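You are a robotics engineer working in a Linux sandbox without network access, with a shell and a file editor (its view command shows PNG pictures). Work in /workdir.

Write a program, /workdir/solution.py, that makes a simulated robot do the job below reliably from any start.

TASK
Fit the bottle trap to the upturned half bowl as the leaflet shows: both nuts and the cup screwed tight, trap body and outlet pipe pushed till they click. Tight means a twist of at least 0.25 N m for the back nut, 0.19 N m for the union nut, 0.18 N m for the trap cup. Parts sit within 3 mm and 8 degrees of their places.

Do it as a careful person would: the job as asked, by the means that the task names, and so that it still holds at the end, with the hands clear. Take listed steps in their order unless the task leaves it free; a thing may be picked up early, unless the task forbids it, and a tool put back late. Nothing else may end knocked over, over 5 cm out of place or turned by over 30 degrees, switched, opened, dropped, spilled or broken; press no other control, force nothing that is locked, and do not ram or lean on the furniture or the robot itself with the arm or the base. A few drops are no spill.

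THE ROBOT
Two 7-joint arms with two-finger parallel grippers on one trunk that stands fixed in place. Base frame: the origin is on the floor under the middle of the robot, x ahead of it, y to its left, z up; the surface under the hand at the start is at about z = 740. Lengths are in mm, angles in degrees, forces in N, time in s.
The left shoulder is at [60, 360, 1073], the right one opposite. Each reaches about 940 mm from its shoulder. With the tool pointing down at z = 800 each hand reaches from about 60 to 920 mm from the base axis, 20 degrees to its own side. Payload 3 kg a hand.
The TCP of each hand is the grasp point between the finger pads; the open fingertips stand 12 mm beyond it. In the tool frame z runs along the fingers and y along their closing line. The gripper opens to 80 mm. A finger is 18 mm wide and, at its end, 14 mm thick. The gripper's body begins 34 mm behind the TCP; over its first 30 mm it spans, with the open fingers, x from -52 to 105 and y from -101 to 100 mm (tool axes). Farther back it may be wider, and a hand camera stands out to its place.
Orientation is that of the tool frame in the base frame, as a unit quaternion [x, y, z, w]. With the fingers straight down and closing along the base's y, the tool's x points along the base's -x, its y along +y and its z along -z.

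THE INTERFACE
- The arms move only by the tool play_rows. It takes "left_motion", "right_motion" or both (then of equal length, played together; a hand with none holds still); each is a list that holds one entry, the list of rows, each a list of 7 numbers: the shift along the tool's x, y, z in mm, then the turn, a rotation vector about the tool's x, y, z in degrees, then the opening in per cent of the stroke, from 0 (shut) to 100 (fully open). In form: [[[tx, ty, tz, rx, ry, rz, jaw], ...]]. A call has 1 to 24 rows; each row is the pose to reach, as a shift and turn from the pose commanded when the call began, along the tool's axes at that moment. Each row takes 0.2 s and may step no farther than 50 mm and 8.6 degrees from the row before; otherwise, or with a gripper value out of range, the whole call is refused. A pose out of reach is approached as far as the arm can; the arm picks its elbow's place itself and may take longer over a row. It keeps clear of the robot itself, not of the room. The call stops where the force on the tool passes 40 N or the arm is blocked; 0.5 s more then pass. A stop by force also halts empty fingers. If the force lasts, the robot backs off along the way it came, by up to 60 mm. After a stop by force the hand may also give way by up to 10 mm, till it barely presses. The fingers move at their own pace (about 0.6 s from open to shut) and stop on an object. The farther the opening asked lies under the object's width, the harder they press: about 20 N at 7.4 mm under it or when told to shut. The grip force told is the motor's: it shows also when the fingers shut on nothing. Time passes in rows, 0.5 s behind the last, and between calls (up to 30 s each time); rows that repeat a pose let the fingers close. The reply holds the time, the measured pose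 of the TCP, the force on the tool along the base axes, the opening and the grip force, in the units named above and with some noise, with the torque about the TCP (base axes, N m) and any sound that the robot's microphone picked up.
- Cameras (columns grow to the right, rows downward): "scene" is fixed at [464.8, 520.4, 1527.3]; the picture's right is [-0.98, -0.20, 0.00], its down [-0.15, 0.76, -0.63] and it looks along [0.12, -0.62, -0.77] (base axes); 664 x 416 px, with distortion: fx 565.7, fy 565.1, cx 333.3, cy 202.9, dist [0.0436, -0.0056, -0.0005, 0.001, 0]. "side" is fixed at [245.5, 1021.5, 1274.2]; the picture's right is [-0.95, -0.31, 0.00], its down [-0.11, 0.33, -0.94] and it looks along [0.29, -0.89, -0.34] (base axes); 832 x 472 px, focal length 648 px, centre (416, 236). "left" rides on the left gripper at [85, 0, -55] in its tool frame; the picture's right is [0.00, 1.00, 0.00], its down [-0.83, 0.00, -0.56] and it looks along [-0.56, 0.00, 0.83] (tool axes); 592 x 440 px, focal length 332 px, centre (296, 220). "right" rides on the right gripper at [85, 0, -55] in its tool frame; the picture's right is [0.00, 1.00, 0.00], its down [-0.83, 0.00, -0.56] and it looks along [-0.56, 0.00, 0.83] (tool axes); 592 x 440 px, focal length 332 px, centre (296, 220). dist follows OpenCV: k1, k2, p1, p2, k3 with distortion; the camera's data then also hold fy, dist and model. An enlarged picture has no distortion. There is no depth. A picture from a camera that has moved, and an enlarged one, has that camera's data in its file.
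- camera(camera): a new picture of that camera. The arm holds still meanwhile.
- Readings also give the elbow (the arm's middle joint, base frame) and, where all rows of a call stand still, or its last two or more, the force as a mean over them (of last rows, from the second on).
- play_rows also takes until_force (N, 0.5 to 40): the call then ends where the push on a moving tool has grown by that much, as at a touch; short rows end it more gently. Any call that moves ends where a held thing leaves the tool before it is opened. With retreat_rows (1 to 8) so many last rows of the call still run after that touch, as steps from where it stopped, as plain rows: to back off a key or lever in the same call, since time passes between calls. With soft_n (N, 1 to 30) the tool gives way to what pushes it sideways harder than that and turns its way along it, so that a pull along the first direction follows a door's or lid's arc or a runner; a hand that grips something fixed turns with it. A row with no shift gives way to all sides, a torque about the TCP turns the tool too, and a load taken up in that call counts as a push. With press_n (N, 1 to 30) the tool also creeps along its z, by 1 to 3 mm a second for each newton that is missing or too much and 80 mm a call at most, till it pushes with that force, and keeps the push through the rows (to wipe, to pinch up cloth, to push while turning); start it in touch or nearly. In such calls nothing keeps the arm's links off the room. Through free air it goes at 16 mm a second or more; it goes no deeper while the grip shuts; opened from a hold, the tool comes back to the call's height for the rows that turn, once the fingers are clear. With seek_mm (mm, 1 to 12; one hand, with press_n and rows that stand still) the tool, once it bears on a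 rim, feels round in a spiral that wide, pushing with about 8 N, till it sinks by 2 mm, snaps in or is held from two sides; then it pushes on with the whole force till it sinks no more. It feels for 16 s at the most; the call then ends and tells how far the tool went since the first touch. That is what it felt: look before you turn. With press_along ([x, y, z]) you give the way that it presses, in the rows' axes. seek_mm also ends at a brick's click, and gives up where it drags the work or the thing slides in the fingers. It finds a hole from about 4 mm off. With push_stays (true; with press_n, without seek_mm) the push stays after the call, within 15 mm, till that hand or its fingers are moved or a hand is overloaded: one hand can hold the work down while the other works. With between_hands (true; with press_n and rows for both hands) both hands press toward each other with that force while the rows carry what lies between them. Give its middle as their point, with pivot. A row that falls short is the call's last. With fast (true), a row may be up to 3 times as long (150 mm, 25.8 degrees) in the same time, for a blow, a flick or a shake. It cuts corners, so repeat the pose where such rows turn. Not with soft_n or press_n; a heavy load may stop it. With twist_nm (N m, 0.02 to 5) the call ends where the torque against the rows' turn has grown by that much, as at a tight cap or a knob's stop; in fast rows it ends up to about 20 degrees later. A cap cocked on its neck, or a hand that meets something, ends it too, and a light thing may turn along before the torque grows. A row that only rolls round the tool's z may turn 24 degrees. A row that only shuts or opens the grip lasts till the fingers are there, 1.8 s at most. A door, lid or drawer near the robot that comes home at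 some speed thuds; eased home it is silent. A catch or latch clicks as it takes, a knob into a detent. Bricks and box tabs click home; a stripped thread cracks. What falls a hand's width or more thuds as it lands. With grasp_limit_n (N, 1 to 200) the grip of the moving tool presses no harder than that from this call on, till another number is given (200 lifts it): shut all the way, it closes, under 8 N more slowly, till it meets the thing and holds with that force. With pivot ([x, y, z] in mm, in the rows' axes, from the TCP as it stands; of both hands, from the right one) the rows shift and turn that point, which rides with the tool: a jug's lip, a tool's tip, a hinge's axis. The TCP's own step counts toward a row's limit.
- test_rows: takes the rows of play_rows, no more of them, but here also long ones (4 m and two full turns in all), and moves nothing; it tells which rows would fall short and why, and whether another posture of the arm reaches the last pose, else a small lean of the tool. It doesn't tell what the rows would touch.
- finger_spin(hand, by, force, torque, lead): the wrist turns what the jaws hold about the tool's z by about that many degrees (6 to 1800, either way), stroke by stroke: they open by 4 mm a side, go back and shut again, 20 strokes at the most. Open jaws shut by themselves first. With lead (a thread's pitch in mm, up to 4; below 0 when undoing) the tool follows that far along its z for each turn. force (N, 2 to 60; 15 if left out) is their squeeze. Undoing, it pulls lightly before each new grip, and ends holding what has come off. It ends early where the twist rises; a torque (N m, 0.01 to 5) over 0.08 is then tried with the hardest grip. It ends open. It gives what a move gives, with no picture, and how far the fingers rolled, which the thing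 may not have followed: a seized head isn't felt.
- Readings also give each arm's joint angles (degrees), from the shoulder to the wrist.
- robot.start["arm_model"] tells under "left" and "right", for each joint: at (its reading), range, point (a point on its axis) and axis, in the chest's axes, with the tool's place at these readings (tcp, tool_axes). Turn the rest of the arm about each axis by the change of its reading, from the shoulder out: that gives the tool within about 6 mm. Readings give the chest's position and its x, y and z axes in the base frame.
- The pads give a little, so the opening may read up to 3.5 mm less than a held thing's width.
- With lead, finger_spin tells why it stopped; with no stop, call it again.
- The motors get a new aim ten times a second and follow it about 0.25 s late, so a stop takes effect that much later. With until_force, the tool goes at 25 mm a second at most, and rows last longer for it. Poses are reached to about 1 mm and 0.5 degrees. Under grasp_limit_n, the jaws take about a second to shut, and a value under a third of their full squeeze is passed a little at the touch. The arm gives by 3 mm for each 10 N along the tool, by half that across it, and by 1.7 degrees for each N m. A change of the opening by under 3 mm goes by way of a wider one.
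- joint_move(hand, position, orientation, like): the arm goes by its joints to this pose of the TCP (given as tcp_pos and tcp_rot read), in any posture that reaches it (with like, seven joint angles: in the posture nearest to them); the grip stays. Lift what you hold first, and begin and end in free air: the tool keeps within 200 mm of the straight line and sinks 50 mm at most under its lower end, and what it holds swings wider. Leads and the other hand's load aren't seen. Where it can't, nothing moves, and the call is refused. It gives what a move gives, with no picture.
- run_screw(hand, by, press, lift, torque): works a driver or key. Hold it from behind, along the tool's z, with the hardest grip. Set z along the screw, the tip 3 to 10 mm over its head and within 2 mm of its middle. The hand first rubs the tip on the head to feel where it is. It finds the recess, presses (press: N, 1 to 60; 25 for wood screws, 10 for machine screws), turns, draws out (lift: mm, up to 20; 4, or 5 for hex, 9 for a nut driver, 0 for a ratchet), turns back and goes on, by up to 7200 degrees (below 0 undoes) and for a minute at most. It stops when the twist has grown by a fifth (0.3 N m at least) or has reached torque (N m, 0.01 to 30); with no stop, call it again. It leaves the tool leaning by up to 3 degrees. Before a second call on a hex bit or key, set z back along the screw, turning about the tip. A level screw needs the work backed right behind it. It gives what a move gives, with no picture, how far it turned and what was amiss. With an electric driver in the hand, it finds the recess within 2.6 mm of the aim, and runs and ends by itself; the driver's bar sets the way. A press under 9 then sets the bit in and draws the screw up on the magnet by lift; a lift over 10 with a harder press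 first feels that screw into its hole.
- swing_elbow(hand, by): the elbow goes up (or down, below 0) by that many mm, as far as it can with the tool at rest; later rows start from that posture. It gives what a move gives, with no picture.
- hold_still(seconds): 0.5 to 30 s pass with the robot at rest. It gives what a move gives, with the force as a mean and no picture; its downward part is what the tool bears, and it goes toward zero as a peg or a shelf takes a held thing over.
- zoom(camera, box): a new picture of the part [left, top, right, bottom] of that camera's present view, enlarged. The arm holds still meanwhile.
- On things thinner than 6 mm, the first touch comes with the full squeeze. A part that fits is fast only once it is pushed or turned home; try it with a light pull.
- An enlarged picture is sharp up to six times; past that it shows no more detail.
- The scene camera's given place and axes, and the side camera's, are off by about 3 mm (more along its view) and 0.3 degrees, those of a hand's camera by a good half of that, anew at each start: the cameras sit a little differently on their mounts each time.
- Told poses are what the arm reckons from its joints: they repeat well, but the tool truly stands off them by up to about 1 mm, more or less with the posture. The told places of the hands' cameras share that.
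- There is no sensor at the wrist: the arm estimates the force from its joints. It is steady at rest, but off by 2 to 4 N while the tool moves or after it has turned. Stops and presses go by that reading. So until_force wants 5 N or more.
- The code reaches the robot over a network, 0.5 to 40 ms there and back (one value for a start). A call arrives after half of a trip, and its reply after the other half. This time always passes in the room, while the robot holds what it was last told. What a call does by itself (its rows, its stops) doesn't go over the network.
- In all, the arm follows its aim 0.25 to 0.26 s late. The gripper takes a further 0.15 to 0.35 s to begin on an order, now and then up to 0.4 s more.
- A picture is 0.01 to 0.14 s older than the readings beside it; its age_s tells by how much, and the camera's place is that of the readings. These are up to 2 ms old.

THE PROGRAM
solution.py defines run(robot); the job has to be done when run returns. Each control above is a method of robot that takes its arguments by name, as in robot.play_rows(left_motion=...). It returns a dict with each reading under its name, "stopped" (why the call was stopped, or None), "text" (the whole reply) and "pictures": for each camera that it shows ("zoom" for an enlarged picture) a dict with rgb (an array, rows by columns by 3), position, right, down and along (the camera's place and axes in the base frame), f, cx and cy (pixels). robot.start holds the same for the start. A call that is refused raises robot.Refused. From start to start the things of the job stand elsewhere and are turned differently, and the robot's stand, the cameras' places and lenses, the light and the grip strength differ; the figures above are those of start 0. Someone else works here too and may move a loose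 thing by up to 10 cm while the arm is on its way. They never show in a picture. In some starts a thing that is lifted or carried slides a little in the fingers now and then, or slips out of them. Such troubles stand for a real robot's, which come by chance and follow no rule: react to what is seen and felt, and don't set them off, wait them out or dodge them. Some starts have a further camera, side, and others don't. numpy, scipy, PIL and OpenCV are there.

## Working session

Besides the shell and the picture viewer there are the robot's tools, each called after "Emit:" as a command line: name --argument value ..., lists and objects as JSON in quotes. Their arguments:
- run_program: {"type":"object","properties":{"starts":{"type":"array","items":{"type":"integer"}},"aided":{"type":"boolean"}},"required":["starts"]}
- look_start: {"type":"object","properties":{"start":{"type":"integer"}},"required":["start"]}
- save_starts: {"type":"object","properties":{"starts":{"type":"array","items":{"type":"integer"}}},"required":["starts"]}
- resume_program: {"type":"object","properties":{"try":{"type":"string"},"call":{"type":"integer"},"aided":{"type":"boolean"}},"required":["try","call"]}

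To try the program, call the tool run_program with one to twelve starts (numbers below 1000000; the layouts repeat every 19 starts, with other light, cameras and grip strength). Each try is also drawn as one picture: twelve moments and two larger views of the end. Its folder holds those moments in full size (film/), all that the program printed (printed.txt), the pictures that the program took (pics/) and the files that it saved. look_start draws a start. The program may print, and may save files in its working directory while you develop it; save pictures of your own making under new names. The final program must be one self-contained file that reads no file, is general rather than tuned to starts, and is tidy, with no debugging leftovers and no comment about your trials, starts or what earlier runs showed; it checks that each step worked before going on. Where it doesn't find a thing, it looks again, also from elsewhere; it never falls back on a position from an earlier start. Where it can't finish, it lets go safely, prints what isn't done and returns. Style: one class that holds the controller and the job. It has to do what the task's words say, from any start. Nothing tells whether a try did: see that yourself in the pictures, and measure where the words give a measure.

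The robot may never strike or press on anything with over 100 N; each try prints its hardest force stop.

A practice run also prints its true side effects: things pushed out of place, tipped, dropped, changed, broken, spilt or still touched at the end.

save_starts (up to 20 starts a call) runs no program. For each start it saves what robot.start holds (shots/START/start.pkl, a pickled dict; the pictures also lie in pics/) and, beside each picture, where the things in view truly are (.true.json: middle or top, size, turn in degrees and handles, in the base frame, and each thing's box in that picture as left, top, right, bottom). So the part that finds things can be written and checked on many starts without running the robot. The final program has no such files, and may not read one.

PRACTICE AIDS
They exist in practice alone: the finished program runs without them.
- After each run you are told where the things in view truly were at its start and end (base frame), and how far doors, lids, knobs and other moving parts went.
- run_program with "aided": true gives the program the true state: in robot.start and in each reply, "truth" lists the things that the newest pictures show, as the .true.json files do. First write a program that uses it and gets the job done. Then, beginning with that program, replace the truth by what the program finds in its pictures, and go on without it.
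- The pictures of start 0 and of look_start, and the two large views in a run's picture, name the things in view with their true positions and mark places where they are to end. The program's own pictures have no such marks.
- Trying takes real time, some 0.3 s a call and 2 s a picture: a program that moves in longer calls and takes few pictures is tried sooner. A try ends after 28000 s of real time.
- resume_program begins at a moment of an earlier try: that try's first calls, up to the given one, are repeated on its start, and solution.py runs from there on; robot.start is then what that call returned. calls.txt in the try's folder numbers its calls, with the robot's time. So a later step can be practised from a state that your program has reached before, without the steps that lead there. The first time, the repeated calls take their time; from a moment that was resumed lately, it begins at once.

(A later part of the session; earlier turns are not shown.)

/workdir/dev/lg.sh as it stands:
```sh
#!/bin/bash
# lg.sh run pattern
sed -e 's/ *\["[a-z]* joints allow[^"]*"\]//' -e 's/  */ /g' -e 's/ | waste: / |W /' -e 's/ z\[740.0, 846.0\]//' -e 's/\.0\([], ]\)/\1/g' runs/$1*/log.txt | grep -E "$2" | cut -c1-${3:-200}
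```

```bash
cd /workdir; ls runs | tail -5; wc -l dev/m1.py dev/m2.py; dev/lg.sh 045_start51 'heard|stroke|call' 200 | head -80
```

```text
044_start57
044_start58
044_start59
044_start60
045_start51
  535 dev/m1.py
  990 dev/m2.py
 1525 total
[9 1188.7] call {'until_force': 7} [459.8, -118.5, 780.2] F [0, 0.4, 0.9] T -0.06 w 68.6 g 0 q7 24 
[20 1203.7] call {'until_force': 7} [632.2, 53.6, 998.6] F [0, 0.1, -1.9] T 0.03 w 55.1 g 37.3 q7 -1.3 ['heard: pop']
[29 1217.1] call {'press_n': 10} [633.3, 52.8, 992.8] F [-1.3, 1.6, 10.3] T 0 w 56.1 g 37.5 q7 33.4 
[30 1219.2] call {'press_n': 16} [633.4, 52.8, 992.8] F [-2.6, 2.1, 15.4] T 0.01 w 56.1 g 37.4 q7 33.4 
[31 1221.3] call {'press_n': 24} [633.4, 52.8, 992.7] F [-3, 2.8, 23.2] T -0.03 w 56.1 g 37.3 q7 33.5 
[32 1223.4] call {'press_n': 8, 'twist_nm': 0.7} [632.4, 51.9, 992.2] F [1.6, 1.5, 8.9] T -0.04 w 56.1 g 37.5 q7 -17.3 
[33 1225.7] call {'press_n': 10} [632.4, 51.8, 992.2] F [1.1, 1.9, 10.5] T -0.03 w 56.1 g 37.7 q7 -17.3 
[34 1227.8] call {'press_n': 16} [632.5, 51.8, 992.2] F [-0.2, 2.7, 15.6] T -0.08 w 56.1 g 37.6 q7 -17.3 
[35 1229.9] call {'press_n': 24} [632.5, 51.8, 992.2] F [0.3, 2.8, 22.3] T -0.09 w 56.1 g 37.8 q7 -17.3 
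[36 1232.1] call {'press_n': 8, 'twist_nm': 0.7} [631.7, 52.1, 992] F [2.9, -1.3, 6.5] T 0.02 w 56.1 g 37.8 q7 -68.7 
[37 1234.4] call {'press_n': 10} [631.7, 52.1, 992] F [2.2, -1, 10.1] T -0.01 w 56.1 g 37.5 q7 -68.7 
[38 1236.5] call {'press_n': 16} [631.8, 52.1, 991.9] F [1, 0, 15.5] T 0 w 56.1 g 37.5 q7 -68.7 
[39 1238.6] call {'press_n': 24} [631.8, 52, 991.9] F [-1.2, 1.3, 24.2] T 0.01 w 56.1 g 37.5 q7 -68.7 
[40 1240.7] call {'press_n': 8, 'twist_nm': 0.7} [631.4, 52.6, 991.6] F [0.4, -2.8, 7.3] T -0.02 w 56.1 g 37.2 q7 -119.6 
[41 1245] stroke (trap cup 6.76 53.33 53.33 53.33) -> (159.94 -0.22) trap cup: [632, 52] z[957, 1004] yaw -157 tilt 0 |W [632, 53] yaw -146 tilt 0 | trap body: [611, 41] z[886, 961] yaw -151 tilt 0
[45 1253.2] call {'press_n': 10} [632, 53.1, 993.2] F [-1.5, 0.9, 9.5] T 0 w 55.8 g 37.1 q7 34 
[46 1255.3] call {'press_n': 16} [632.2, 53, 993.2] F [-3.7, 2.2, 16.4] T -0.05 w 55.8 g 38.4 q7 34 
[47 1257.4] call {'press_n': 24} [633, 52.6, 993.2] F [-2.7, 2.5, 24] T 0.06 w 55.8 g 37.5 q7 34.2 ['heard: snap']
[48 1259.5] call {'press_n': 8, 'twist_nm': 0.7} [632.7, 52.4, 992.8] F [3.5, -2.4, 7.9] T 0.02 w 55.8 g 38.1 q7 -16.5 
[49 1261.8] call {'press_n': 8, 'twist_nm': 0.7} [632.4, 52.8, 992.7] F [3.2, -3.2, 7.8] T 0 w 55.8 g 37.8 q7 -68 
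[50 1264.2] call {'press_n': 8, 'twist_nm': 0.7} [631.3, 52.7, 992.2] F [4.4, -2.3, 8.1] T 0.19 w 55.8 g 37.8 q7 -118.4 ['heard: pop']
[51 1268.4] stroke (trap cup 6.76 53.33 53.33 53.33) -> (159.82 -0.14) trap cup: [632, 52] z[956, 1003] yaw 44 tilt 0 |W [632, 53] yaw -146 tilt 0 | trap body: [610, 42] z[886, 961] yaw -153 tilt 0
[55 1276.8] call {'press_n': 10} [631.9, 52.1, 992] F [-1.7, 2.6, 10] T -0.12 w 55.4 g 38.1 q7 34.8 
[56 1279] call {'press_n': 16} [632.1, 52.1, 991.9] F [-4.3, 3.8, 17.3] T -0.07 w 55.4 g 38.5 q7 34.9 
[57 1281.1] call {'press_n': 24} [632.9, 51.8, 991.7] F [-5.3, 4.6, 23.8] T -0.11 w 55.4 g 37.6 q7 35.2 
[58 1283.2] call {'press_n': 8, 'twist_nm': 0.7} [632.4, 53, 991.3] F [0.8, 0.4, 8.3] T -0.01 w 55.4 g 37.6 q7 -16.1 
[59 1285.5] call {'press_n': 10} [632.4, 53, 991.3] F [0.2, 0.6, 10.2] T -0.01 w 55.4 g 37.7 q7 -16.1 
[60 1287.6] call {'press_n': 16} [632.4, 53, 991.3] F [-1.9, 1.7, 17] T -0.01 w 55.4 g 38.2 q7 -16.2 
[61 1289.7] call {'press_n': 24} [632.6, 52.9, 991.2] F [-3.4, 2.9, 23.6] T 0.06 w 55.4 g 37.7 q7 -16.2 
[62 1291.8] call {'press_n': 8, 'twist_nm': 0.7} [632, 52.9, 990.9] F [3.4, -2.7, 6.3] T 0.06 w 55.4 g 38 q7 -67.6 
[63 1294.1] call {'press_n': 10} [632.2, 52.8, 990.9] F [-0.2, -0.8, 11.9] T 0.02 w 55.4 g 38.5 q7 -67.7 
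[64 1296.2] call {'press_n': 16} [632.1, 52.9, 990.9] F [1.3, -0.9, 16.8] T 0.07 w 55.4 g 38.2 q7 -67.6 
[65 1298.3] call {'press_n': 24} [632.2, 52.8, 990.9] F [-0.5, 0.3, 23.8] T 0.08 w 55.4 g 37.2 q7 -67.6 
[66 1300.5] call {'press_n': 8, 'twist_nm': 0.7} [632.3, 52.7, 990.7] F [4, -0.4, 8.7] T 0.13 w 55.4 g 38 q7 -118 
[67 1304.7] stroke (trap cup 6.76 53.33 53.33 53.33) -> (159.80 -0.04) trap cup: [632, 52] z[955, 1002] yaw -117 tilt 0 |W [632, 53] yaw -146 tilt 0 | trap body: [610, 44] z[886, 961] yaw -159 tilt 0
[71 1312.7] call {'press_n': 10} [631.8, 52.2, 990.9] F [-2.7, 2.7, 9.8] T -0.05 w 55.4 g 37.8 q7 35.6 
[72 1314.8] call {'press_n': 16} [631.9, 52.1, 990.8] F [-4.3, 3.3, 14.9] T -0.04 w 55.4 g 37.7 q7 35.6 
[73 1316.9] call {'press_n': 24} [632, 52.1, 990.8] F [-6.7, 4.7, 23.6] T -0.09 w 55.4 g 38 q7 35.6 
[74 1319] call {'press_n': 8, 'twist_nm': 0.7} [632.1, 52.7, 990.5] F [0.3, -0.6, 6.9] T 0.09 w 55.4 g 37.4 q7 -15.4 
[75 1321.3] call {'press_n': 10} [632.3, 52.6, 990.5] F [-2.5, 1.3, 10.9] T 0.04 w 55.4 g 37.9 q7 -15.3 
[76 1323.4] call {'press_n': 16} [632.2, 52.6, 990.5] F [-1, 0.9, 15.6] T 0.04 w 55.4 g 38 q7 -15.3 
[77 1325.5] call {'press_n': 24} [632.3, 52.5, 990.4] F [-3.4, 2.3, 24.4] T 0.01 w 55.4 g 38.1 q7 -15.3 
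[78 1327.6] call {'press_n': 8, 'twist_nm': 0.7} [633.1, 52.9, 990.2] F [0.1, -0.8, 8.5] T 0.12 w 55.4 g 37.9 q7 -67.5 
[79 1330] call {'press_n': 10} [633.1, 52.8, 990.2] F [-0.4, -0.5, 10.1] T 0.1 w 55.4 g 37.7 q7 -67.6 
[80 1332.1] call {'press_n': 16} [633.2, 52.8, 990.2] F [-1.8, 0.5, 15.4] T 0.03 w 55.4 g 38 q7 -67.5 
[81 1334.2] call {'press_n': 24} [633.1, 52.8, 990.1] F [-1.1, 0.9, 23.4] T 0.11 w 55.4 g 37.9 q7 -67.5 
[82 1336.3] call {'press_n': 8, 'twist_nm': 0.7} [632.9, 52.9, 989.9] F [3.1, -1.2, 8] T 0.13 w 55.4 g 37.9 q7 -117.8 ['heard: snap']
[83 1340.7] stroke (trap cup 6.76 53.33 53.33 53.33) -> (159.82 0.04) trap cup: [632, 53] z[954, 1001] yaw 84 tilt 0 |W [632, 53] yaw -146 tilt 0 | trap body: [610, 45] z[887, 962] yaw -163 tilt 0
[87 1349.2] call {'press_n': 8, 'twist_nm': 0.7} [632.5, 52.7, 989.6] F [0.9, 1, 7.8] T 0.18 w 55.4 g 37.6 q7 -15.3 
[88 1351.5] call {'press_n': 8, 'twist_nm': 0.7} [632.6, 52.7, 989.3] F [0.1, -1.6, 8.1] T -0.01 w 55.4 g 38 q7 -66.6 
[89 1353.8] call {'press_n': 8, 'twist_nm': 0.7} [632.4, 52.8, 988.9] F [2.5, -1.5, 8.5] T 0.04 w 55.4 g 37.5 q7 -117.3 
[90 1358] stroke (trap cup 6.76 53.33 53.33 53.33) -> (159.69 -0.08) trap cup: [632, 53] z[953, 1000] yaw -76 tilt 0 |W [632, 53] yaw -146 tilt 0 | trap body: [610, 45] z[887, 962] yaw -163 tilt 0
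[94 1366] call {'press_n': 8, 'twist_nm': 0.7} [631.6, 53, 988.8] F [-4, 2.8, 6.8] T -0.05 w 55.4 g 37.9 q7 10.4 
[95 1367.5] call {'press_n': 8, 'twist_nm': 0.7} [632, 53.5, 988.9] F [-4.3, 4.3, 9] T -0.04 w 55.4 g 38.3 q7 -15.6 
[96 1369] call {'press_n': 8, 'twist_nm': 0.7} [632.9, 53, 988.5] F [-2.6, 2.4, 7.8] T 0.12 w 55.4 g 37.9 q7 -41.5 
[97 1372.3] stroke (trap cup 6.76 26.98 26.98 26.98) -> (80.82 -0.07) trap cup: [633, 52] z[952, 999] yaw -156 tilt 0 |W [633, 52] yaw -146 tilt 0 | trap body: [610, 45] z[887, 962] yaw -163 tilt 0
[98 1372.3] call {'grasp_limit_n': 25} [632.9, 53.1, 988.5] F [-0.3, -0.7, -1.2] T 0.11 w 67.7 g 0.1 q7 -41.6 
[102 1377.3] call {'press_n': 11} [632, 53.1, 989.2] F [-3.4, 1.4, 12] T -0.03 w 56.1 g 22.4 q7 -41.8 
[103 1378.4] call {'press_n': 11} [632.2, 53.1, 989.2] F [-4.3, 3.8, 12] T 0.12 w 56.1 g 22.4 q7 -44.5 
[104 1379.3] call {'press_n': 11} [632.7, 53.1, 989.1] F [-4.3, 3.3, 11.3] T 0.11 w 56.1 g 22.2 q7 -47.6 
[105 1382.4] stroke (trap cup -63.24 11 3 3) -> (17.10 0.03) trap cup: [632, 52] z[952, 999] yaw -173 tilt 0 |W [632, 52] yaw -146 tilt 0 | trap body: [610, 45] z[887, 962] yaw -163 tilt 0
[109 1386.5] call {'press_n': 11} [632.4, 52.8, 988.7] F [-3.6, 1.4, 12.9] T 0.02 w 56.4 g 22 q7 -41.7 
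[110 1387.6] call {'press_n': 11} [632.5, 52.8, 988.6] F [-3.8, 2, 11.5] T 0.06 w 56.4 g 22.2 q7 -44.8 
[111 1388.5] call {'press_n': 11} [632.3, 52.9, 988.6] F [0.1, 0.2, 10.3] T -0.12 w 56.4 g 21.7 q7 -47.2 
[112 1391.4] stroke (trap cup -63.24 11 3 3) -> (16.78 0.09) trap cup: [632, 52] z[952, 999] yaw 170 tilt 0 |W [632, 52] yaw -146 tilt 0 | trap body: [610, 45] z[887, 962] yaw -163 tilt 0
[117 1396.8] call {'press_n': 11} [632.5, 52.5, 987.9] F [-1.3, -0.4, 9.6] T 0.42 w 55.4 g 21.5 q7 -40.8 
[118 1398] call {'press_n': 11} [632.6, 52.2, 987.6] F [-0.1, -2.1, 9.8] T 0.54 w 55.4 g 21.4 q7 -44.7 
[119 1398.9] call {'press_n': 11} [632.4, 52.3, 987.6] F [0.5, -2.6, 9.7] T 0.78 w 55.4 g 21.5 q7 -46.8 
[120 1401.7] stroke (trap cup -63.24 11 3 3) -> (16.53 0.52) trap cup: [632, 52] z[952, 999] yaw 157 tilt 0 |W [632, 52] yaw -147 tilt 0 | trap body: [609, 45] z[887, 962] yaw -163 tilt 0
[124 1405.6] call {'press_n': 11} [632.2, 52.3, 989.1] F [-1.2, 1.5, 11] T -0.47 w 55.4 g 22.1 q7 -44.2 
[125 1406.5] call {'press_n': 11} [632.2, 52.4, 989.1] F [-0.9, 0.1, 10.7] T -0.27 w 55.4 g 22 q7 -41.3 
[126 1407.5] call {'press_n': 11} [632.2, 52.4, 989.1] F [-0.7, -0.2, 10.9] T -0.13 w 55.4 g 23 q7 -39.7 
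[127 1410.3] stroke (trap cup -80.24 -4 -2 -2) -> (-7.90 -0.30) trap cup: [632, 52] z[952, 999] yaw 164 tilt 0 |W [632, 52] yaw -147 tilt 0 | trap body: [609, 45] z[887, 962] yaw -163 tilt 0
[131 1414.2] call {'press_n': 11} [632.7, 51.8, 987.3] F [-0.3, -1.8, 10.5] T 0.37 w 55.8 g 20.1 q7 -41 
[132 1415.3] call {'press_n': 11} [632.7, 51.6, 986.8] F [0.2, -1.8, 8.4] T 0.6 w 55.4 g 23.5 q7 -44.5 
[133 1416.8] call {'press_n': 11} [632.2, 52.1, 986.8] F [2.6, -5.4, 8.9] T 0.72 w 55.4 g 23.5 q7 -46.8 
[134 1419.5] stroke (trap cup -63.24 11 3 3) -> (16.46 0.54) trap cup: [632, 52] z[952, 999] yaw 156 tilt 0 |W [632, 53] yaw -147 tilt 0 | trap body: [609, 45] z[887, 962] yaw -164 tilt 0
[138 1423.4] call {'press_n': 11} [632.2, 52.3, 988.8] F [-2.8, 2.5, 12.8] T -0.39 w 55.4 g 22.7 q7 -44.1 
[139 1424.3] call {'press_n': 11} [632.2, 52.4, 988.9] F [-2.6, 0.7, 10.8] T -0.17 w 55.4 g 22.7 q7 -41 
[140 1425.2] call {'press_n': 11} [632.3, 52.4, 988.8] F [-2.8, 0.3, 10.4] T -0.06 w 55.4 g 22.6 q7 -39.8 
```

```bash
cd /workdir; cat dev/m2.py
```

```text
def map_cells(points):
    cells = ((points[..., :2] - AREA[0]) / CELL).astype(int)
    return tuple(np.moveaxis(np.clip(cells, 0, ((AREA[1] - AREA[0]) / CELL).astype(int) - 1), -1, 0))


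def widened(heights, margin):
    """The height map grown sideways and upward by the margin."""
    reach = np.hypot(*np.meshgrid(*[around(margin, CELL)] * 2))
    return cv2.dilate(heights, (reach <= margin).astype(np.uint8)) + margin


def crowding(heights):
    """A function that gives the cost of having some points among these heights, by the room that is left."""
    maps = {margin: widened(heights, margin) for margin in (2, 5, 9, 13, 17, 21)}

    def cost(points):
        room = max([0] + [margin for margin, grown in maps.items() if (points[:, 2] > grown[map_cells(points)]).all()])
        return 3 * (21 - room) + 100 * (room < 9) + 300 * (room < 5) + 500 * (room < 2)
    return cost


def bowl_heights(pos, rot):
    """The height map of the bowl alone."""
    cells = np.moveaxis(np.indices(((AREA[1] - AREA[0]) / CELL).astype(int)), 0, -1)
    local = (AREA[0] + (cells + .5) * CELL - pos[:2]) @ rot[:2, :2]
    out = np.linalg.norm(np.maximum(abs(local) - [36, 86], 0), axis=-1)
    return np.interp(out, [30, 43, 52, 53], [BOWL_TOP + 1, TABLE + 9, TABLE + 3, 0]).astype(np.float32)


# ---------------------------------------------------------------- the hands

SIDES = {'left': 1, 'right': -1}
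LENS = np.array([85.0, 0.0, -55.0])
FINGERTIP = 12
HAND_BOXES = [((-20, 20), (-102, 102), (-50, -34)), ((-30, 30), (-103, 103), (-105, -50)),
              ((-53, -28), (-42, 42), (-95, -55)), ((72, 114), (-16, 16), (-85, -49)),
              ((28, 80), (-10, 10), (-100, -68)), ((-48, 48), (-90, 48), (-200, -105))]


def tool(yaw, lean=0.0):
    """The tool's axes: the fingers point down, and the camera's side is raised by the lean."""
    return turn('z', yaw) @ turn('y', lean) @ np.diag([-1.0, 1.0, -1.0])


def finger_boxes(opening):
    half = opening / 2
    return [box for s in (-1, 1) for box in (((-10, 10), (s * (half - .5), s * (half + 15)), (-9, FINGERTIP + .5)),
                                             ((-12, 12), (s * (half + 6), s * (half + 28)), (-36, -8)))]


@functools.lru_cache(maxsize=None)
def hand_points(opening):
    """Points on the outside of the hand, in the tool's frame."""
    points = []
    for box in HAND_BOXES + finger_boxes(opening):
        full = grid(*[np.linspace(a, b, int(abs(b - a) / 6) + 2) for a, b in box])
        points.append(full[((full == full.min(0)) | (full == full.max(0))).any(1)])
    return np.concatenate(points)


def underside(lean):
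    """How far the hand, its fingers aside, reaches under the TCP."""
    return -min((grid(*box) @ tool(0, lean)[2]).min() for box in HAND_BOXES)


def can_stand(lean, height):
    """Whether the hand clears the table at this lean, with the TCP that high."""
    return abs(lean) < 69 and underside(lean) < height - 4


def shoulder(hand):
    return np.array([60.0, 360.0 * SIDES[hand], 1073.0])


def middle_yaw(hand, pos):
    """The yaw at which the wrist's last joint is in the middle of its range."""
    return heading(pos - shoulder(hand)) - 45 * SIDES[hand]


def ease(hand, pos, yaw, lean):
    """What the arm has to spare at a pose, in mm of reach or degrees of the wrist, whichever is less."""
    axis = tool(yaw, lean)[:, 2]
    wrist = pos - 207 * axis - shoulder(hand)
    stretch = np.hypot(np.linalg.norm(np.cross(wrist, axis)) - 88, wrist @ axis)
    return min(705 - stretch, 155 - abs(wrap(yaw - middle_yaw(hand, pos))))


def strain(spare):
    """The cost of a pose with so much to spare."""
    return max(0, 30 - spare) + 1000 * (spare < 0)


def steps_between(a, b, step=42.0):
    """Poses (position, yaw, lean) from a to b that the arm may take in one row each."""
    count = int(max(np.linalg.norm(b[0] - a[0]) / step, np.hypot(b[1] - a[1], b[2] - a[2]) / 7.2)) + 1
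    return [tuple(x + (y - x) * k / count for x, y in zip(a, b)) for k in range(1, count + 1)]


def grip_point(name, pos, rot, yaw, lean):
    """Where the TCP goes to take a part."""
    part, axes = PARTS[name], tool(yaw, lean)
    if has_fallen(rot):
        middle = pos + rot[:, 2] * min(part['height'] - 15, part['tips'] + FINGERTIP)
        return np.r_[middle[:2], max(middle[2], extent(name, pos, rot)[0] + 17.5)]
    lowest = REST_TOP - 4 if pos[2] == REST_TOP else pos[2] + .3
    tips = max(pos[2] + part['tips'], lowest + 9 * abs(axes[2, 0]))
    touch = np.clip(pos[2] + part['height'] - tips, 0, 2 * FINGERTIP) / 2
    return np.r_[pos[:2], tips + touch] - axes[:, 2] * (FINGERTIP + touch / axes[2, 2])


def holds(name, pos, rot):
    """The (cost, turn from the part's heading, lean) of the ways in which the fingers can take it."""
    if has_fallen(rot):
        tcp = grip_point(name, pos, rot, 0, 0)
        now, then = tcp[2] - extent(name, pos, rot)[0], (tcp - pos) @ rot[:, 2]
        ways = [(a, lean, lean + tilt(rot) * (1 if a else -1)) for a in (0, 180) for lean in range(-25, 61, 5)]
        return [(.4 * abs(lean) + (.8 * abs(stood) if can_stand(stood, then) else 150), a, lean)
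                for a, lean, stood in ways if underside(lean) < now - 5 and (name != BODY or abs(stood) < 25)]
    if pos[2] == REST_TOP:
        turns = [(10 * (abs(a) != 90), a) for a in range(-180, 180, 10) if abs(wrap(a, 180)) < 35 or abs(a) == 90]
    elif name == BODY:
        turns = [(.4 * abs(wrap(a, 180)), a) for a in range(-180, 180, 5) if abs(wrap(a, 180)) <= 25]
    else:
        turns = [(0, a) for a in range(-180, 180, 10)]
    return [(cost + .8 * abs(lean), a, lean) for cost, a in turns for lean in (0, 10, 20, 30, -10, -20)]


# ---------------------------------------------------------------- the job

THREADS = {
    BACK_NUT: dict(tight=.25, start=17, free=1420, lean=0, hold=16.5, short=0),
    UNION_NUT: dict(tight=.19, start=31, free=1070, lean=60, hold=15, short=3),
    CUP: dict(tight=.18, start=148, free=880, lean=0, hold=36, short=0),
}
PITCH = 2.2
CLICKING = (BODY, OUTLET)
PUSH_GAPS = {RUBBER: 49.5, FIBRE: 49.5, CUP_SEAL: 52, BODY: 41, CUP: 10, OUTLET: 20}


class TrapFitter:
    """Controls the two arms, one at a time, and does the job.

    A step that goes wrong raises RuntimeError; a part that is not where it should be raises LookupError.
    """

    def __init__(self, robot):
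        self.robot = robot
        self.reading = robot.start
        self.hand = 'right'
        self.jaw = dict.fromkeys(SIDES, 100.0)
        self.mount = {hand: np.zeros(6) for hand in SIDES}
        self.white = {}
        self.clicked = False
        self.ground = np.zeros(((AREA[1] - AREA[0]) / CELL).astype(int), np.float32)
        self.bowl = None
        self.loose = {}
        self.lost = set()
        self.searched = set()
        self.spots = []
        self.fitted = {WASTE: 0.0}
        self.held = None
        self.done = []

    # ---- moving

    def read(self, what):
        return np.array(self.reading[f'{self.hand}_{what}'], float)

    def tcp(self):
        return self.read('tcp_pos'), Rotation.from_quat(self.read('tcp_rot')).as_matrix()

    def within_wrist(self, pos, yaw, lean):
        """The same pose, with the yaw counted so that going there doesn't wind the wrist past its stop."""
        middle = middle_yaw(self.hand, pos)
        return pos, middle + wrap(yaw - middle), lean

    def pose(self):
        pos, axes = self.tcp()
        return self.within_wrist(pos, heading(axes[:, 1]) - 90, heading([-axes[2, 2], axes[2, 0]]))

    def rows(self, poses):
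        (pos, axes), rows, last = self.tcp(), [], np.zeros(3)
        for p, yaw, lean in poses:
            spin = Rotation.from_matrix(axes.T @ tool(yaw, lean)).as_rotvec(degrees=True)
            last = min(spin, spin * (1 - 360 / max(np.linalg.norm(spin), 1)), key=lambda v: np.linalg.norm(v - last))
            rows.append([*map(float, axes.T @ (p - pos)), *map(float, last), self.jaw[self.hand]])
        return rows

    def hear(self, reply):
        """Notes whether the last catch that was heard took or came apart, and passes the reply on."""
        for sound in re.findall('snap|click|pop', ''.join(re.findall('heard.*', reply['text']))):
            self.clicked = sound != 'pop'
        return reply

    def lose(self, name, how):
        self.lost.add(name)
        raise LookupError(f'the {name} {how}')

    def send(self, rows, **options):
        """Plays the rows and tells whether they were stopped. Notes a part that slips out."""
        self.reading = self.hear(self.robot.play_rows(**{f'{self.hand}_motion': [rows]}, **options))
        if self.held and (self.read('gripper_force') < 3 or self.read('width') < self.held['width'] - 8):
            name, pos, _ = self.held['name'], *self.held_pose()
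            self.held, self.loose[name] = None, (np.r_[pos[:2], TABLE], LEVEL)
            self.lose(name, 'slipped out of the fingers')
        return bool(self.reading['stopped'])

    def play(self, poses, **options):
        """Goes through the poses and tells whether the way was stopped or proved out of reach."""
        while not self.send(self.rows(poses[:24]), **options):
            if len(poses) <= 24 or self.miss(*poses[23]) > 8:
                return len(poses) > 24
            poses = steps_between(self.pose(), poses[24], 47) + poses[25:]
        return True

    def move(self, pos, yaw, lean, step=42.0, rest=0, **options):
        """Goes straight to a pose and tells whether the way was stopped."""
        goal = self.within_wrist(pos, yaw, lean)
        return self.play(steps_between(self.pose(), goal, step) + [goal] * rest, **options)

    def miss(self, pos, yaw, lean):
        """How far the tool is from a pose, a degree counting as a millimetre."""
        here, axes = self.tcp()
        return max(np.linalg.norm(here - pos), np.degrees(Rotation.from_matrix(axes.T @ tool(yaw, lean)).magnitude()))

    def arrive(self, pos, yaw, lean, within=2.0):
        for _ in range(4):
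            if self.miss(pos, yaw, lean) < within or self.move(pos, yaw, lean, rest=2):
                break
        if self.miss(pos, yaw, lean) > within + 1.5:
            raise RuntimeError(f'the {self.hand} hand did not get to {np.round(pos)}')

    def rise(self, by):
        pos, yaw, lean = self.pose()
        start = steps_between((pos, yaw, lean), (pos + UP * min(by, 16), yaw, lean), 8.5)
        self.play(start + steps_between(start[-1], (pos + UP * by, yaw, lean)))

    def route(self, start, goal):
        """The corners of a way from start to goal that passes over all that stands between."""
        points = np.vstack([hand_points(80), self.held_points(6)])
        heights = widened(np.maximum(self.obstacles(), TABLE + 85), 18)
        poses = [start] + steps_between(start, goal, 30)
        needed = []
        for pos, yaw, lean in poses:
            offsets = points @ tool(yaw, lean).T
            needed.append((heights[map_cells(pos + offsets)] - offsets[:, 2]).max())
        needed = ndimage.maximum_filter1d(needed, 3)
        needed = np.minimum(np.maximum.accumulate(needed), np.maximum.accumulate(needed[::-1])[::-1])
        return [(np.r_[pos[:2], max(pos[2], z)], yaw, lean) for (pos, yaw, lean), z in zip(poses, needed)] + [goal]

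    def fly(self, pos, yaw, lean):
        """Goes to a pose over whatever is in the way and tells whether it got there."""
        here, goal = self.pose(), self.within_wrist(pos, yaw, lean)
        corners, poses = self.route(here, goal), []
        for k, (a, b) in enumerate(zip([here] + corners, corners)):
            if np.linalg.norm(b[0] - a[0]) > .5 or abs(b[1] - a[1]) + abs(b[2] - a[2]) > .5:
                upright = k in (0, len(corners) - 1)
                poses += [a] * (upright and k > 0) + steps_between(a, b, 47) + [b] * (k == 0)
        return not self.play(poses + [goal] * 2) and self.miss(*goal) < 8

    def unwind(self):
        """Goes high over the table and there brings the arm back to its plain posture, with the elbow up."""
        side, (_, yaw, lean) = SIDES[self.hand], self.pose()
        home = np.array([560.0, 240.0 * side, 1130.0])
        middle = middle_yaw(self.hand, home)
        self.fly(home, middle + np.clip(yaw - middle, -100, 100), lean * bool(self.held))
        if self.read('tcp_pos')[2] < 1080:
            raise RuntimeError(f'the {self.hand} arm is stuck')
        like = [-side * heading(home - shoulder(self.hand)), 5, 0, 110, 0, 65, side * (self.pose()[1] - middle) - 45]
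        self.reading = self.hear(self.robot.joint_move(hand=self.hand, position=self.read('tcp_pos').tolist(),
                                                       orientation=self.read('tcp_rot').tolist(), like=list(map(float, like))))

    def contorted(self):
        shoulder_turn, _, arm_roll = self.read('joint angles')[:3]
        return abs(shoulder_turn) > 140 or abs(arm_roll) > 70

    def travel(self, pos, yaw, lean):
        """Goes to a pose and comes to rest there. The arm's posture drifts with use and is reset when need be."""
        if self.contorted() or not self.fly(pos, yaw, lean) or (self.contorted() and lean < 45):
            self.unwind()
            if not self.fly(pos, yaw, lean):
                raise RuntimeError(f'the {self.hand} hand did not get to {np.round(pos)}')
        self.arrive(pos, yaw, lean)

    def reaches(self, *poses):
        """Asks the robot whether the hand can go through these poses."""
        corners = [self.pose()]
        for pose in poses:
            steps = steps_between(corners[-1], self.within_wrist(*pose), 400)
            corners += steps[::-12][::-1]
        return 'fall short' not in self.robot.test_rows(**{f'{self.hand}_motion': [self.rows(corners[1:])]})['text']

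    def set_jaws(self, opening, **options):
        self.jaw[self.hand] = float(min(100, opening / .8))
        self.send([[0, 0, 0, 0, 0, 0, self.jaw[self.hand]]] * 3, **options)

    def park(self):
        self.travel(np.array([330.0, 520.0 * SIDES[self.hand], 1100.0]), 0, 0)

    def use(self, hand):
        if hand != self.hand:
            self.park()
            self.hand = hand

    # ---- what stands where

    def stack_model(self, only=None):
        """The waste with all that is fitted to it; with only, just that part counts and the rest may hide it."""
        pieces = {name: [(x0 + SOCKET_OFFSET * (name == OUTLET), z0 + height, outline)
                         for x0, z0, outline in PARTS[name]['pieces']]
                  for name, height in self.fitted.items()}
        return dict(pieces=[p for name in pieces if only in (None, name) for p in pieces[name]],
                    blockers=[p for name in pieces if only not in (None, name) for p in pieces[name]], marks=[])

    def stack_top(self):
        return self.bowl[0] + UP * max(height + PARTS[name]['height'] for name, height in self.fitted.items())

    def seat(self, name):
        """Where the part's foot belongs."""
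        return self.bowl[0] + self.bowl[1] @ [SOCKET_OFFSET * (name == OUTLET), 0, PARTS[name]['seat']]
< truncated lines 322-681 >
...he part up if it has fallen."""
        def cost(*without):
            return min([1000] + [way[0] for way in self.grasps(name, *without)])

        if cost() > 800:
            other = min(self.neighbours(name, 190), key=cost, default=None)
            if other and cost(other) < 800:
                self.pick(other)
                self.set_down(elsewhere=True)
        for _ in range(3):
            if not has_fallen(self.loose[name][1]):
                return
            self.pick(name)
            self.set_down()
        raise RuntimeError(f'the {name} could not be stood up')

    # ---- fitting a part

    def lower(self, pos, yaw, lean, step=5.0):
        """Goes down to a pose, feeling for a touch, and tells how far over it the tool has stayed."""
        stop = np.inf
        for _ in range(6):
            stopped = self.move(pos, yaw, lean, step, rest=1, until_force=7)
            short = self.read('tcp_pos')[2] - pos[2]
            if not stopped or short < .7 or abs(short - stop) < .8:
                break
            stop = short
        return short

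    def upright_lean(self):
        axis = self.held['rot'][:, 2]
        return heading([-axis[2], axis[0]])

    def upright_turn(self, name):
        """The yaw and lean at which the held part stands as it is to be fitted."""
        yaw, lean = self.pose()[1], self.upright_lean()
        if name == BODY:
            return facing(self.bowl[1]) - facing(tool(0, lean) @ self.held['rot']), lean
        ways = self.placings(name, self.hand, self.held['pos'], lean, yaw + around(180, 10))
        return min(ways, key=lambda way: way[0] + .05 * abs(self.within_wrist(self.seat(name), way[1], 0)[1] - yaw))[1], lean

    def aim(self, name):
        """Measures the held part and the mouth that it goes to; gives the pose at which the part is seated."""
        yaw, lean = self.upright_turn(name)
        axes, onto = tool(yaw, lean), PARTS[name]['onto']
        mouth = np.r_[self.seat(name)[:2], BOWL_TOP + self.fitted[onto] + PARTS[onto]['height']]
        over = np.r_[mouth[:2], self.stack_top()[2] + 20] - axes @ self.held['pos']

        def cost(offset):
            pos = over + turn('z', yaw) @ offset
            view = self.mask_hand(self.camera_at(pos, axes), pos, axes)
            return (strain(ease(self.hand, pos, yaw, lean)) + np.linalg.norm(offset) / 8
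                    - 100 * is_free(view, mouth + circle(26, 36)).mean())

        self.travel(over + turn('z', yaw) @ min(grid([0, 25, 45], [-60, 0, 60], [0]), key=cost), yaw, lean)
        self.measure_held()
        shift = self.measure_mouth(name)
        if shift is None:
            self.measure_bowl()
            return None
        foot = self.seat(name) + shift
        if name == OUTLET:
            self.set_bowl(self.bowl[0], turn('z', heading(foot - self.bowl[0])))
        self.set_bowl(self.bowl[0] + foot - self.seat(name), self.bowl[1])
        yaw, lean = self.upright_turn(name)
        return foot - tool(yaw, lean) @ self.held['pos'], yaw, lean, mouth[2] - self.seat(name)[2]

    def insert(self, name, feel):
        """Lowers the held part to where it is let go, feeling for the mouth if asked; tells whether it got there."""
        aimed = self.aim(name)
        if not aimed:
            return False
        seated, yaw, lean, depth = aimed
        clear = self.stack_top()[2] - self.seat(name)[2] + 20
        self.arrive(seated + UP * clear, yaw, lean)
        self.arrive(seated + UP * (depth + 2.5), yaw, lean, .25)
        drop = PARTS[name]['drop'] + 9 * abs(np.sin(np.radians(lean))) * (PARTS[name]['tips'] < 10)
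        if name == UNION_NUT:
            palm = 34 / np.cos(np.radians(lean)) - 20 * abs(np.tan(np.radians(lean)))
            drop = max(drop - 8, self.stack_top()[2] + 3 - palm - seated[2])
        self.clicked &= name not in CLICKING
        short = self.lower(seated + UP * max(drop, depth - 4), yaw, lean, 1.5)
        if short >= 1.5 and feel and name not in RINGS:
            self.press(8, seek_mm=3)
            seated = np.r_[self.read('tcp_pos')[:2], seated[2]]
            short = self.read('tcp_pos')[2] - seated[2] - max(drop, depth - 4)
        if short < 1.5 and self.read('tcp_pos')[2] > seated[2] + drop + 1:
            self.lower(seated + UP * drop, yaw, lean, 4)
        short = self.read('tcp_pos')[2] - seated[2] - drop
        if name in CLICKING and short < depth - 3:
            if self.click_home():
                return True
        elif short < 2.5:
            return True
        self.rise(seated[2] + clear - self.read('tcp_pos')[2])
        return False

    def press(self, force, **options):
        down = [float(x) for x in -self.tcp()[1][2]]
        self.send([[0, 0, 0, 0, 0, 0, self.jaw[self.hand]]] * 8, press_n=force, press_along=down, **options)

    def click_home(self):
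        """Presses harder and harder until a catch has taken, and tells whether it has."""
        for force in (10, 16, 24):
            if not self.clicked:
                self.press(force)
        return self.clicked

    def push_home(self, name, turned=0.0):
        """Presses on a fitted part with the fingertips, turned from their present yaw by about that much."""
        top = np.r_[self.seat(name)[:2], BOWL_TOP + self.fitted[name] + PARTS[name]['height']]
        ways = self.placings(name, self.hand, np.array([0, 0, FINGERTIP]), 0, around(180, 10))
        yaw = min(ways, key=lambda way: way[0] + .1 * abs(wrap(way[1] - self.pose()[1] - turned, 180)))[1]
        over = np.r_[top[:2], self.stack_top()[2] + FINGERTIP + 5]
        self.jaw[self.hand] = PUSH_GAPS[name] / .8
        self.travel(over + 15 * UP, yaw, 0)
        self.arrive(over, yaw, 0, .3)
        self.lower(top + FINGERTIP * UP, yaw, 0, 2.5)
        if name in RINGS:
            self.press(10)
        else:
            self.click_home()
        self.rise(over[2] + 15 - self.read('tcp_pos')[2])

    def let_go(self):
        width, self.held = self.held['width'], None
        self.set_jaws(width + 11)

    def put(self, name):
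        """Puts the held part on the stack and sees that it sits there."""
        if not any(self.insert(name, feel=attempt > 1) for attempt in range(4)):
            raise RuntimeError(f'the {name} would not go on')
        self.let_go()
        self.fitted[name] = THREADS[name]['start'] if name in THREADS else PARTS[name]['seat']
        self.rise(self.stack_top()[2] + 30 - self.read('tcp_pos')[2])
        high = self.height_over_seat(name)
        for turned in (0, 90) if name in RINGS else ():
            if high is None or high > 2:
                self.push_home(name, turned)
                high = self.height_over_seat(name)
        if name not in CLICKING and (high is None or high > 4.5):
            self.loose[name] = self.bowl[0] + UP * (self.fitted.pop(name) + (high or 0)), LEVEL
            if high is None:
                self.lose(name, 'is not in its place')
            raise RuntimeError(f'the {name} does not sit down in its place')

    def height_over_seat(self, name):
        """Looks how far over its expected height a fitted part sits; None if it isn't seen on the stack."""
        for turned in (0, 100, 100):
            self.go_to_see(np.r_[self.seat(name)[:2], self.stack_top()[2]], 55, 5, turned)
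            top = np.r_[self.seat(name)[:2], BOWL_TOP + self.fitted[name] + PARTS[name]['height']]
            socket = self.bowl[1][:, 0] * SOCKET_OFFSET * (name == BODY)
            view = self.look([top - UP * min(40, PARTS[name]['height']), top + 15 * UP, top + socket], 40)
            model, shifts = self.stack_model(only=name), grid(around(3, 1), around(3, 1), np.arange(-8, 30, 1))
            start = self.bowl[0] + shifts[match(model, [view], *self.bowl, shifts).argmax()]
            found = fit(model, [view], start, self.bowl[1], [2, 2, 3, 0, 0, 3 * (name == BODY)])
            if found['score'] > .5:
                if name in THREADS or name == BODY:
                    self.set_bowl(found['pos'], found['rot'])
                return found['pos'][2] - BOWL_TOP
        return None

    # ---- screwing

    def wrench_pose(self, name, yaw, back=0.0):
        thread = THREADS[name]
        middle = self.bowl[0] + UP * (self.fitted[name] + thread['hold'])
        return middle - tool(yaw, thread['lean'])[:, 2] * (thread['short'] + back), yaw, thread['lean']

    def wrench_range(self, name, hand):
        """The highest and the lowest yaw of this hand's strokes."""
        middle, sideways = middle_yaw(hand, self.bowl[0]), THREADS[name]['lean'] > 0
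        yaws = middle - SIDES[hand] * np.arange(25, 111, 5) if sideways else middle + around(80, 5)
        yaws = [yaw for yaw in yaws if ease(hand, *self.wrench_pose(name, yaw)) > 10]
        return (max(yaws), min(yaws)) if yaws else (0, 0)

    def swing(self, name, yaw, **options):
        """Takes the hand round the stack to a yaw."""
        here = self.pose()
        steps = steps_between((here[0], here[1], 0), (here[0], yaw, 0))
        return self.play([self.wrench_pose(name, step[1]) for step in steps + steps[-1:]], **options)

    def stroke(self, name, start, *turns):
        """Takes hold at a yaw and makes these turns, clockwise; gives their sum and the mean twist after them."""
        self.swing(name, start)
        self.arrive(*self.wrench_pose(name, start), .8)
        self.set_jaws(0)
        if abs(self.read('width') + 1 - PARTS[name]['width']) > 5:
            self.set_jaws(80)
            raise RuntimeError(f'the fingers did not get hold of the {name}')
        options, twists = dict(press_n=8, twist_nm=.7) if sum(turns) > 25 else dict(press_n=11), []
        for yaw in start - np.cumsum(turns):
            if name == CUP:
                self.click_home()
            self.swing(name, yaw, press_along=[float(x) for x in -self.tcp()[1][2]], **options)
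            twists.append(self.read('wrist_torque')[2])
        turned = start - self.pose()[1]
        self.set_jaws(PARTS[name]['width'] + 11)
        return turned, np.mean(twists) - self.read('wrist_torque')[2]

    def run_down(self, name, first, last):
        """Runs a nut or the cup down the free part of its thread, in long strokes.

        The cup may pull the body off its catch, and the body then turns along: its strokes pause to see to that.
        """
        thread, total = THREADS[name], 0.0
        for _ in range(40):
            count = 3 if name == CUP else 1
            turned, _ = self.stroke(name, first, *[min(thread['free'] - total, first - last) / count] * count)
            total += turned
            self.fitted[name] = max(thread['start'] - PITCH * total / 360, PARTS[name]['seat'])
            if total > thread['free'] - 10 or turned < 15:
                return

    def tighten(self, name, yaw):
        """Goes on in short strokes and tells whether the part came tight.

        A thread may bind before its seat. That is freed by a small turn back, whereas a tight one resists
        that turn too. The twist is read with much noise, so the proof of it is summed over several tries.
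        The grip is limited, so that the fingers slip before the bowl is dragged round.
        """
        proof = 0.0
        self.set_jaws(PARTS[name]['width'] + 11, grasp_limit_n=25)
        for _ in range(70):
            _, twist = self.stroke(name, yaw, 11, 3, 3)
            if twist > THREADS[name]['tight'] + .05 and proof > .3:
                return True
            proof = max(0, proof - self.stroke(name, yaw - 17, -4, -2, -2)[1] - .13) if twist > .2 else 0
        return False

    def screw(self, name):
        """Screws a nut or the cup tight, with the hand that has the longer stroke."""
        hand = max(SIDES, key=lambda h: np.ptp(self.wrench_range(name, h)) + 15 * (h == self.hand))
        if hand != self.hand:
            self.use(hand)
            self.height_over_seat(name)
        first, last = self.wrench_range(name, hand)
        entry, back = (first + last) / 2, 70 * (THREADS[name]['lean'] > 0)
        self.jaw[hand] = (PARTS[name]['width'] + 11) / .8
        if back:
            self.unwind()
            self.travel(self.wrench_pose(name, entry, back)[0] + 130 * UP, entry, 0)
        self.travel(*self.wrench_pose(name, entry, back))
        self.move(*self.wrench_pose(name, entry), step=15)
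        try:
            self.run_down(name, first, last)
            tight = self.tighten(name, entry + 10)
        finally:
            self.move(*self.wrench_pose(name, self.pose()[1], back), step=15, grasp_limit_n=200)
            self.rise(self.stack_top()[2] + 40 - self.read('tcp_pos')[2])
        self.fitted[name] = PARTS[name]['seat']
        if not tight:
            raise RuntimeError(f'the {name} did not come tight')

    # ---- the steps

    def bring(self, name):
        """Brings a part to its place, and starts afresh where that goes wrong."""
        setbacks, self.searched = 0, set()
        for _ in range(10):
            try:
                for lost in sorted(self.lost | ({name} - set(self.loose))):
                    self.search(lost)
                self.prepare(name)
                self.pick(name, setbacks)
                return self.put(name)
            except LookupError as trouble:
                print(f'Looking again: {trouble}.')
            except (RuntimeError, self.robot.Refused) as trouble:
                setbacks += 1
                if setbacks > 3 or name in self.fitted or (name not in self.loose and not self.held):
                    raise
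                print(f'Trying again: {trouble}.')
                if self.held:
                    self.set_down()
                self.unwind()
        raise RuntimeError(f'the {name} could not be brought to its place')

    def fit_part(self, name):
        self.bring(name)
        if name in THREADS:
            self.screw(name)
            self.measure_bowl()
            self.height_over_seat(name)
        if BODY in self.fitted and not self.clicked:
            self.push_home(next(top for top in (OUTLET, CUP, BODY) if top in self.fitted))
            if not self.clicked:
                raise RuntimeError('a catch has come apart and did not take again')

    def stand_down(self):
        """Leaves the hand empty and clear of the work."""
        for step in (lambda: self.held and self.set_down(), self.park):
            try:
                step()
            except (RuntimeError, LookupError, self.robot.Refused) as trouble:
                print(f'While standing down: {trouble}.')

    def work(self):
        try:
            self.survey()
            for name in ORDER:
                self.fit_part(name)
                self.done.append(name)
        except (RuntimeError, LookupError, self.robot.Refused) as trouble:
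            print(f'Stopped: {trouble}. Not done: {", ".join(name for name in ORDER if name not in self.done)}.')
        self.stand_down()


def run(robot):
    TrapFitter(robot).work()
```

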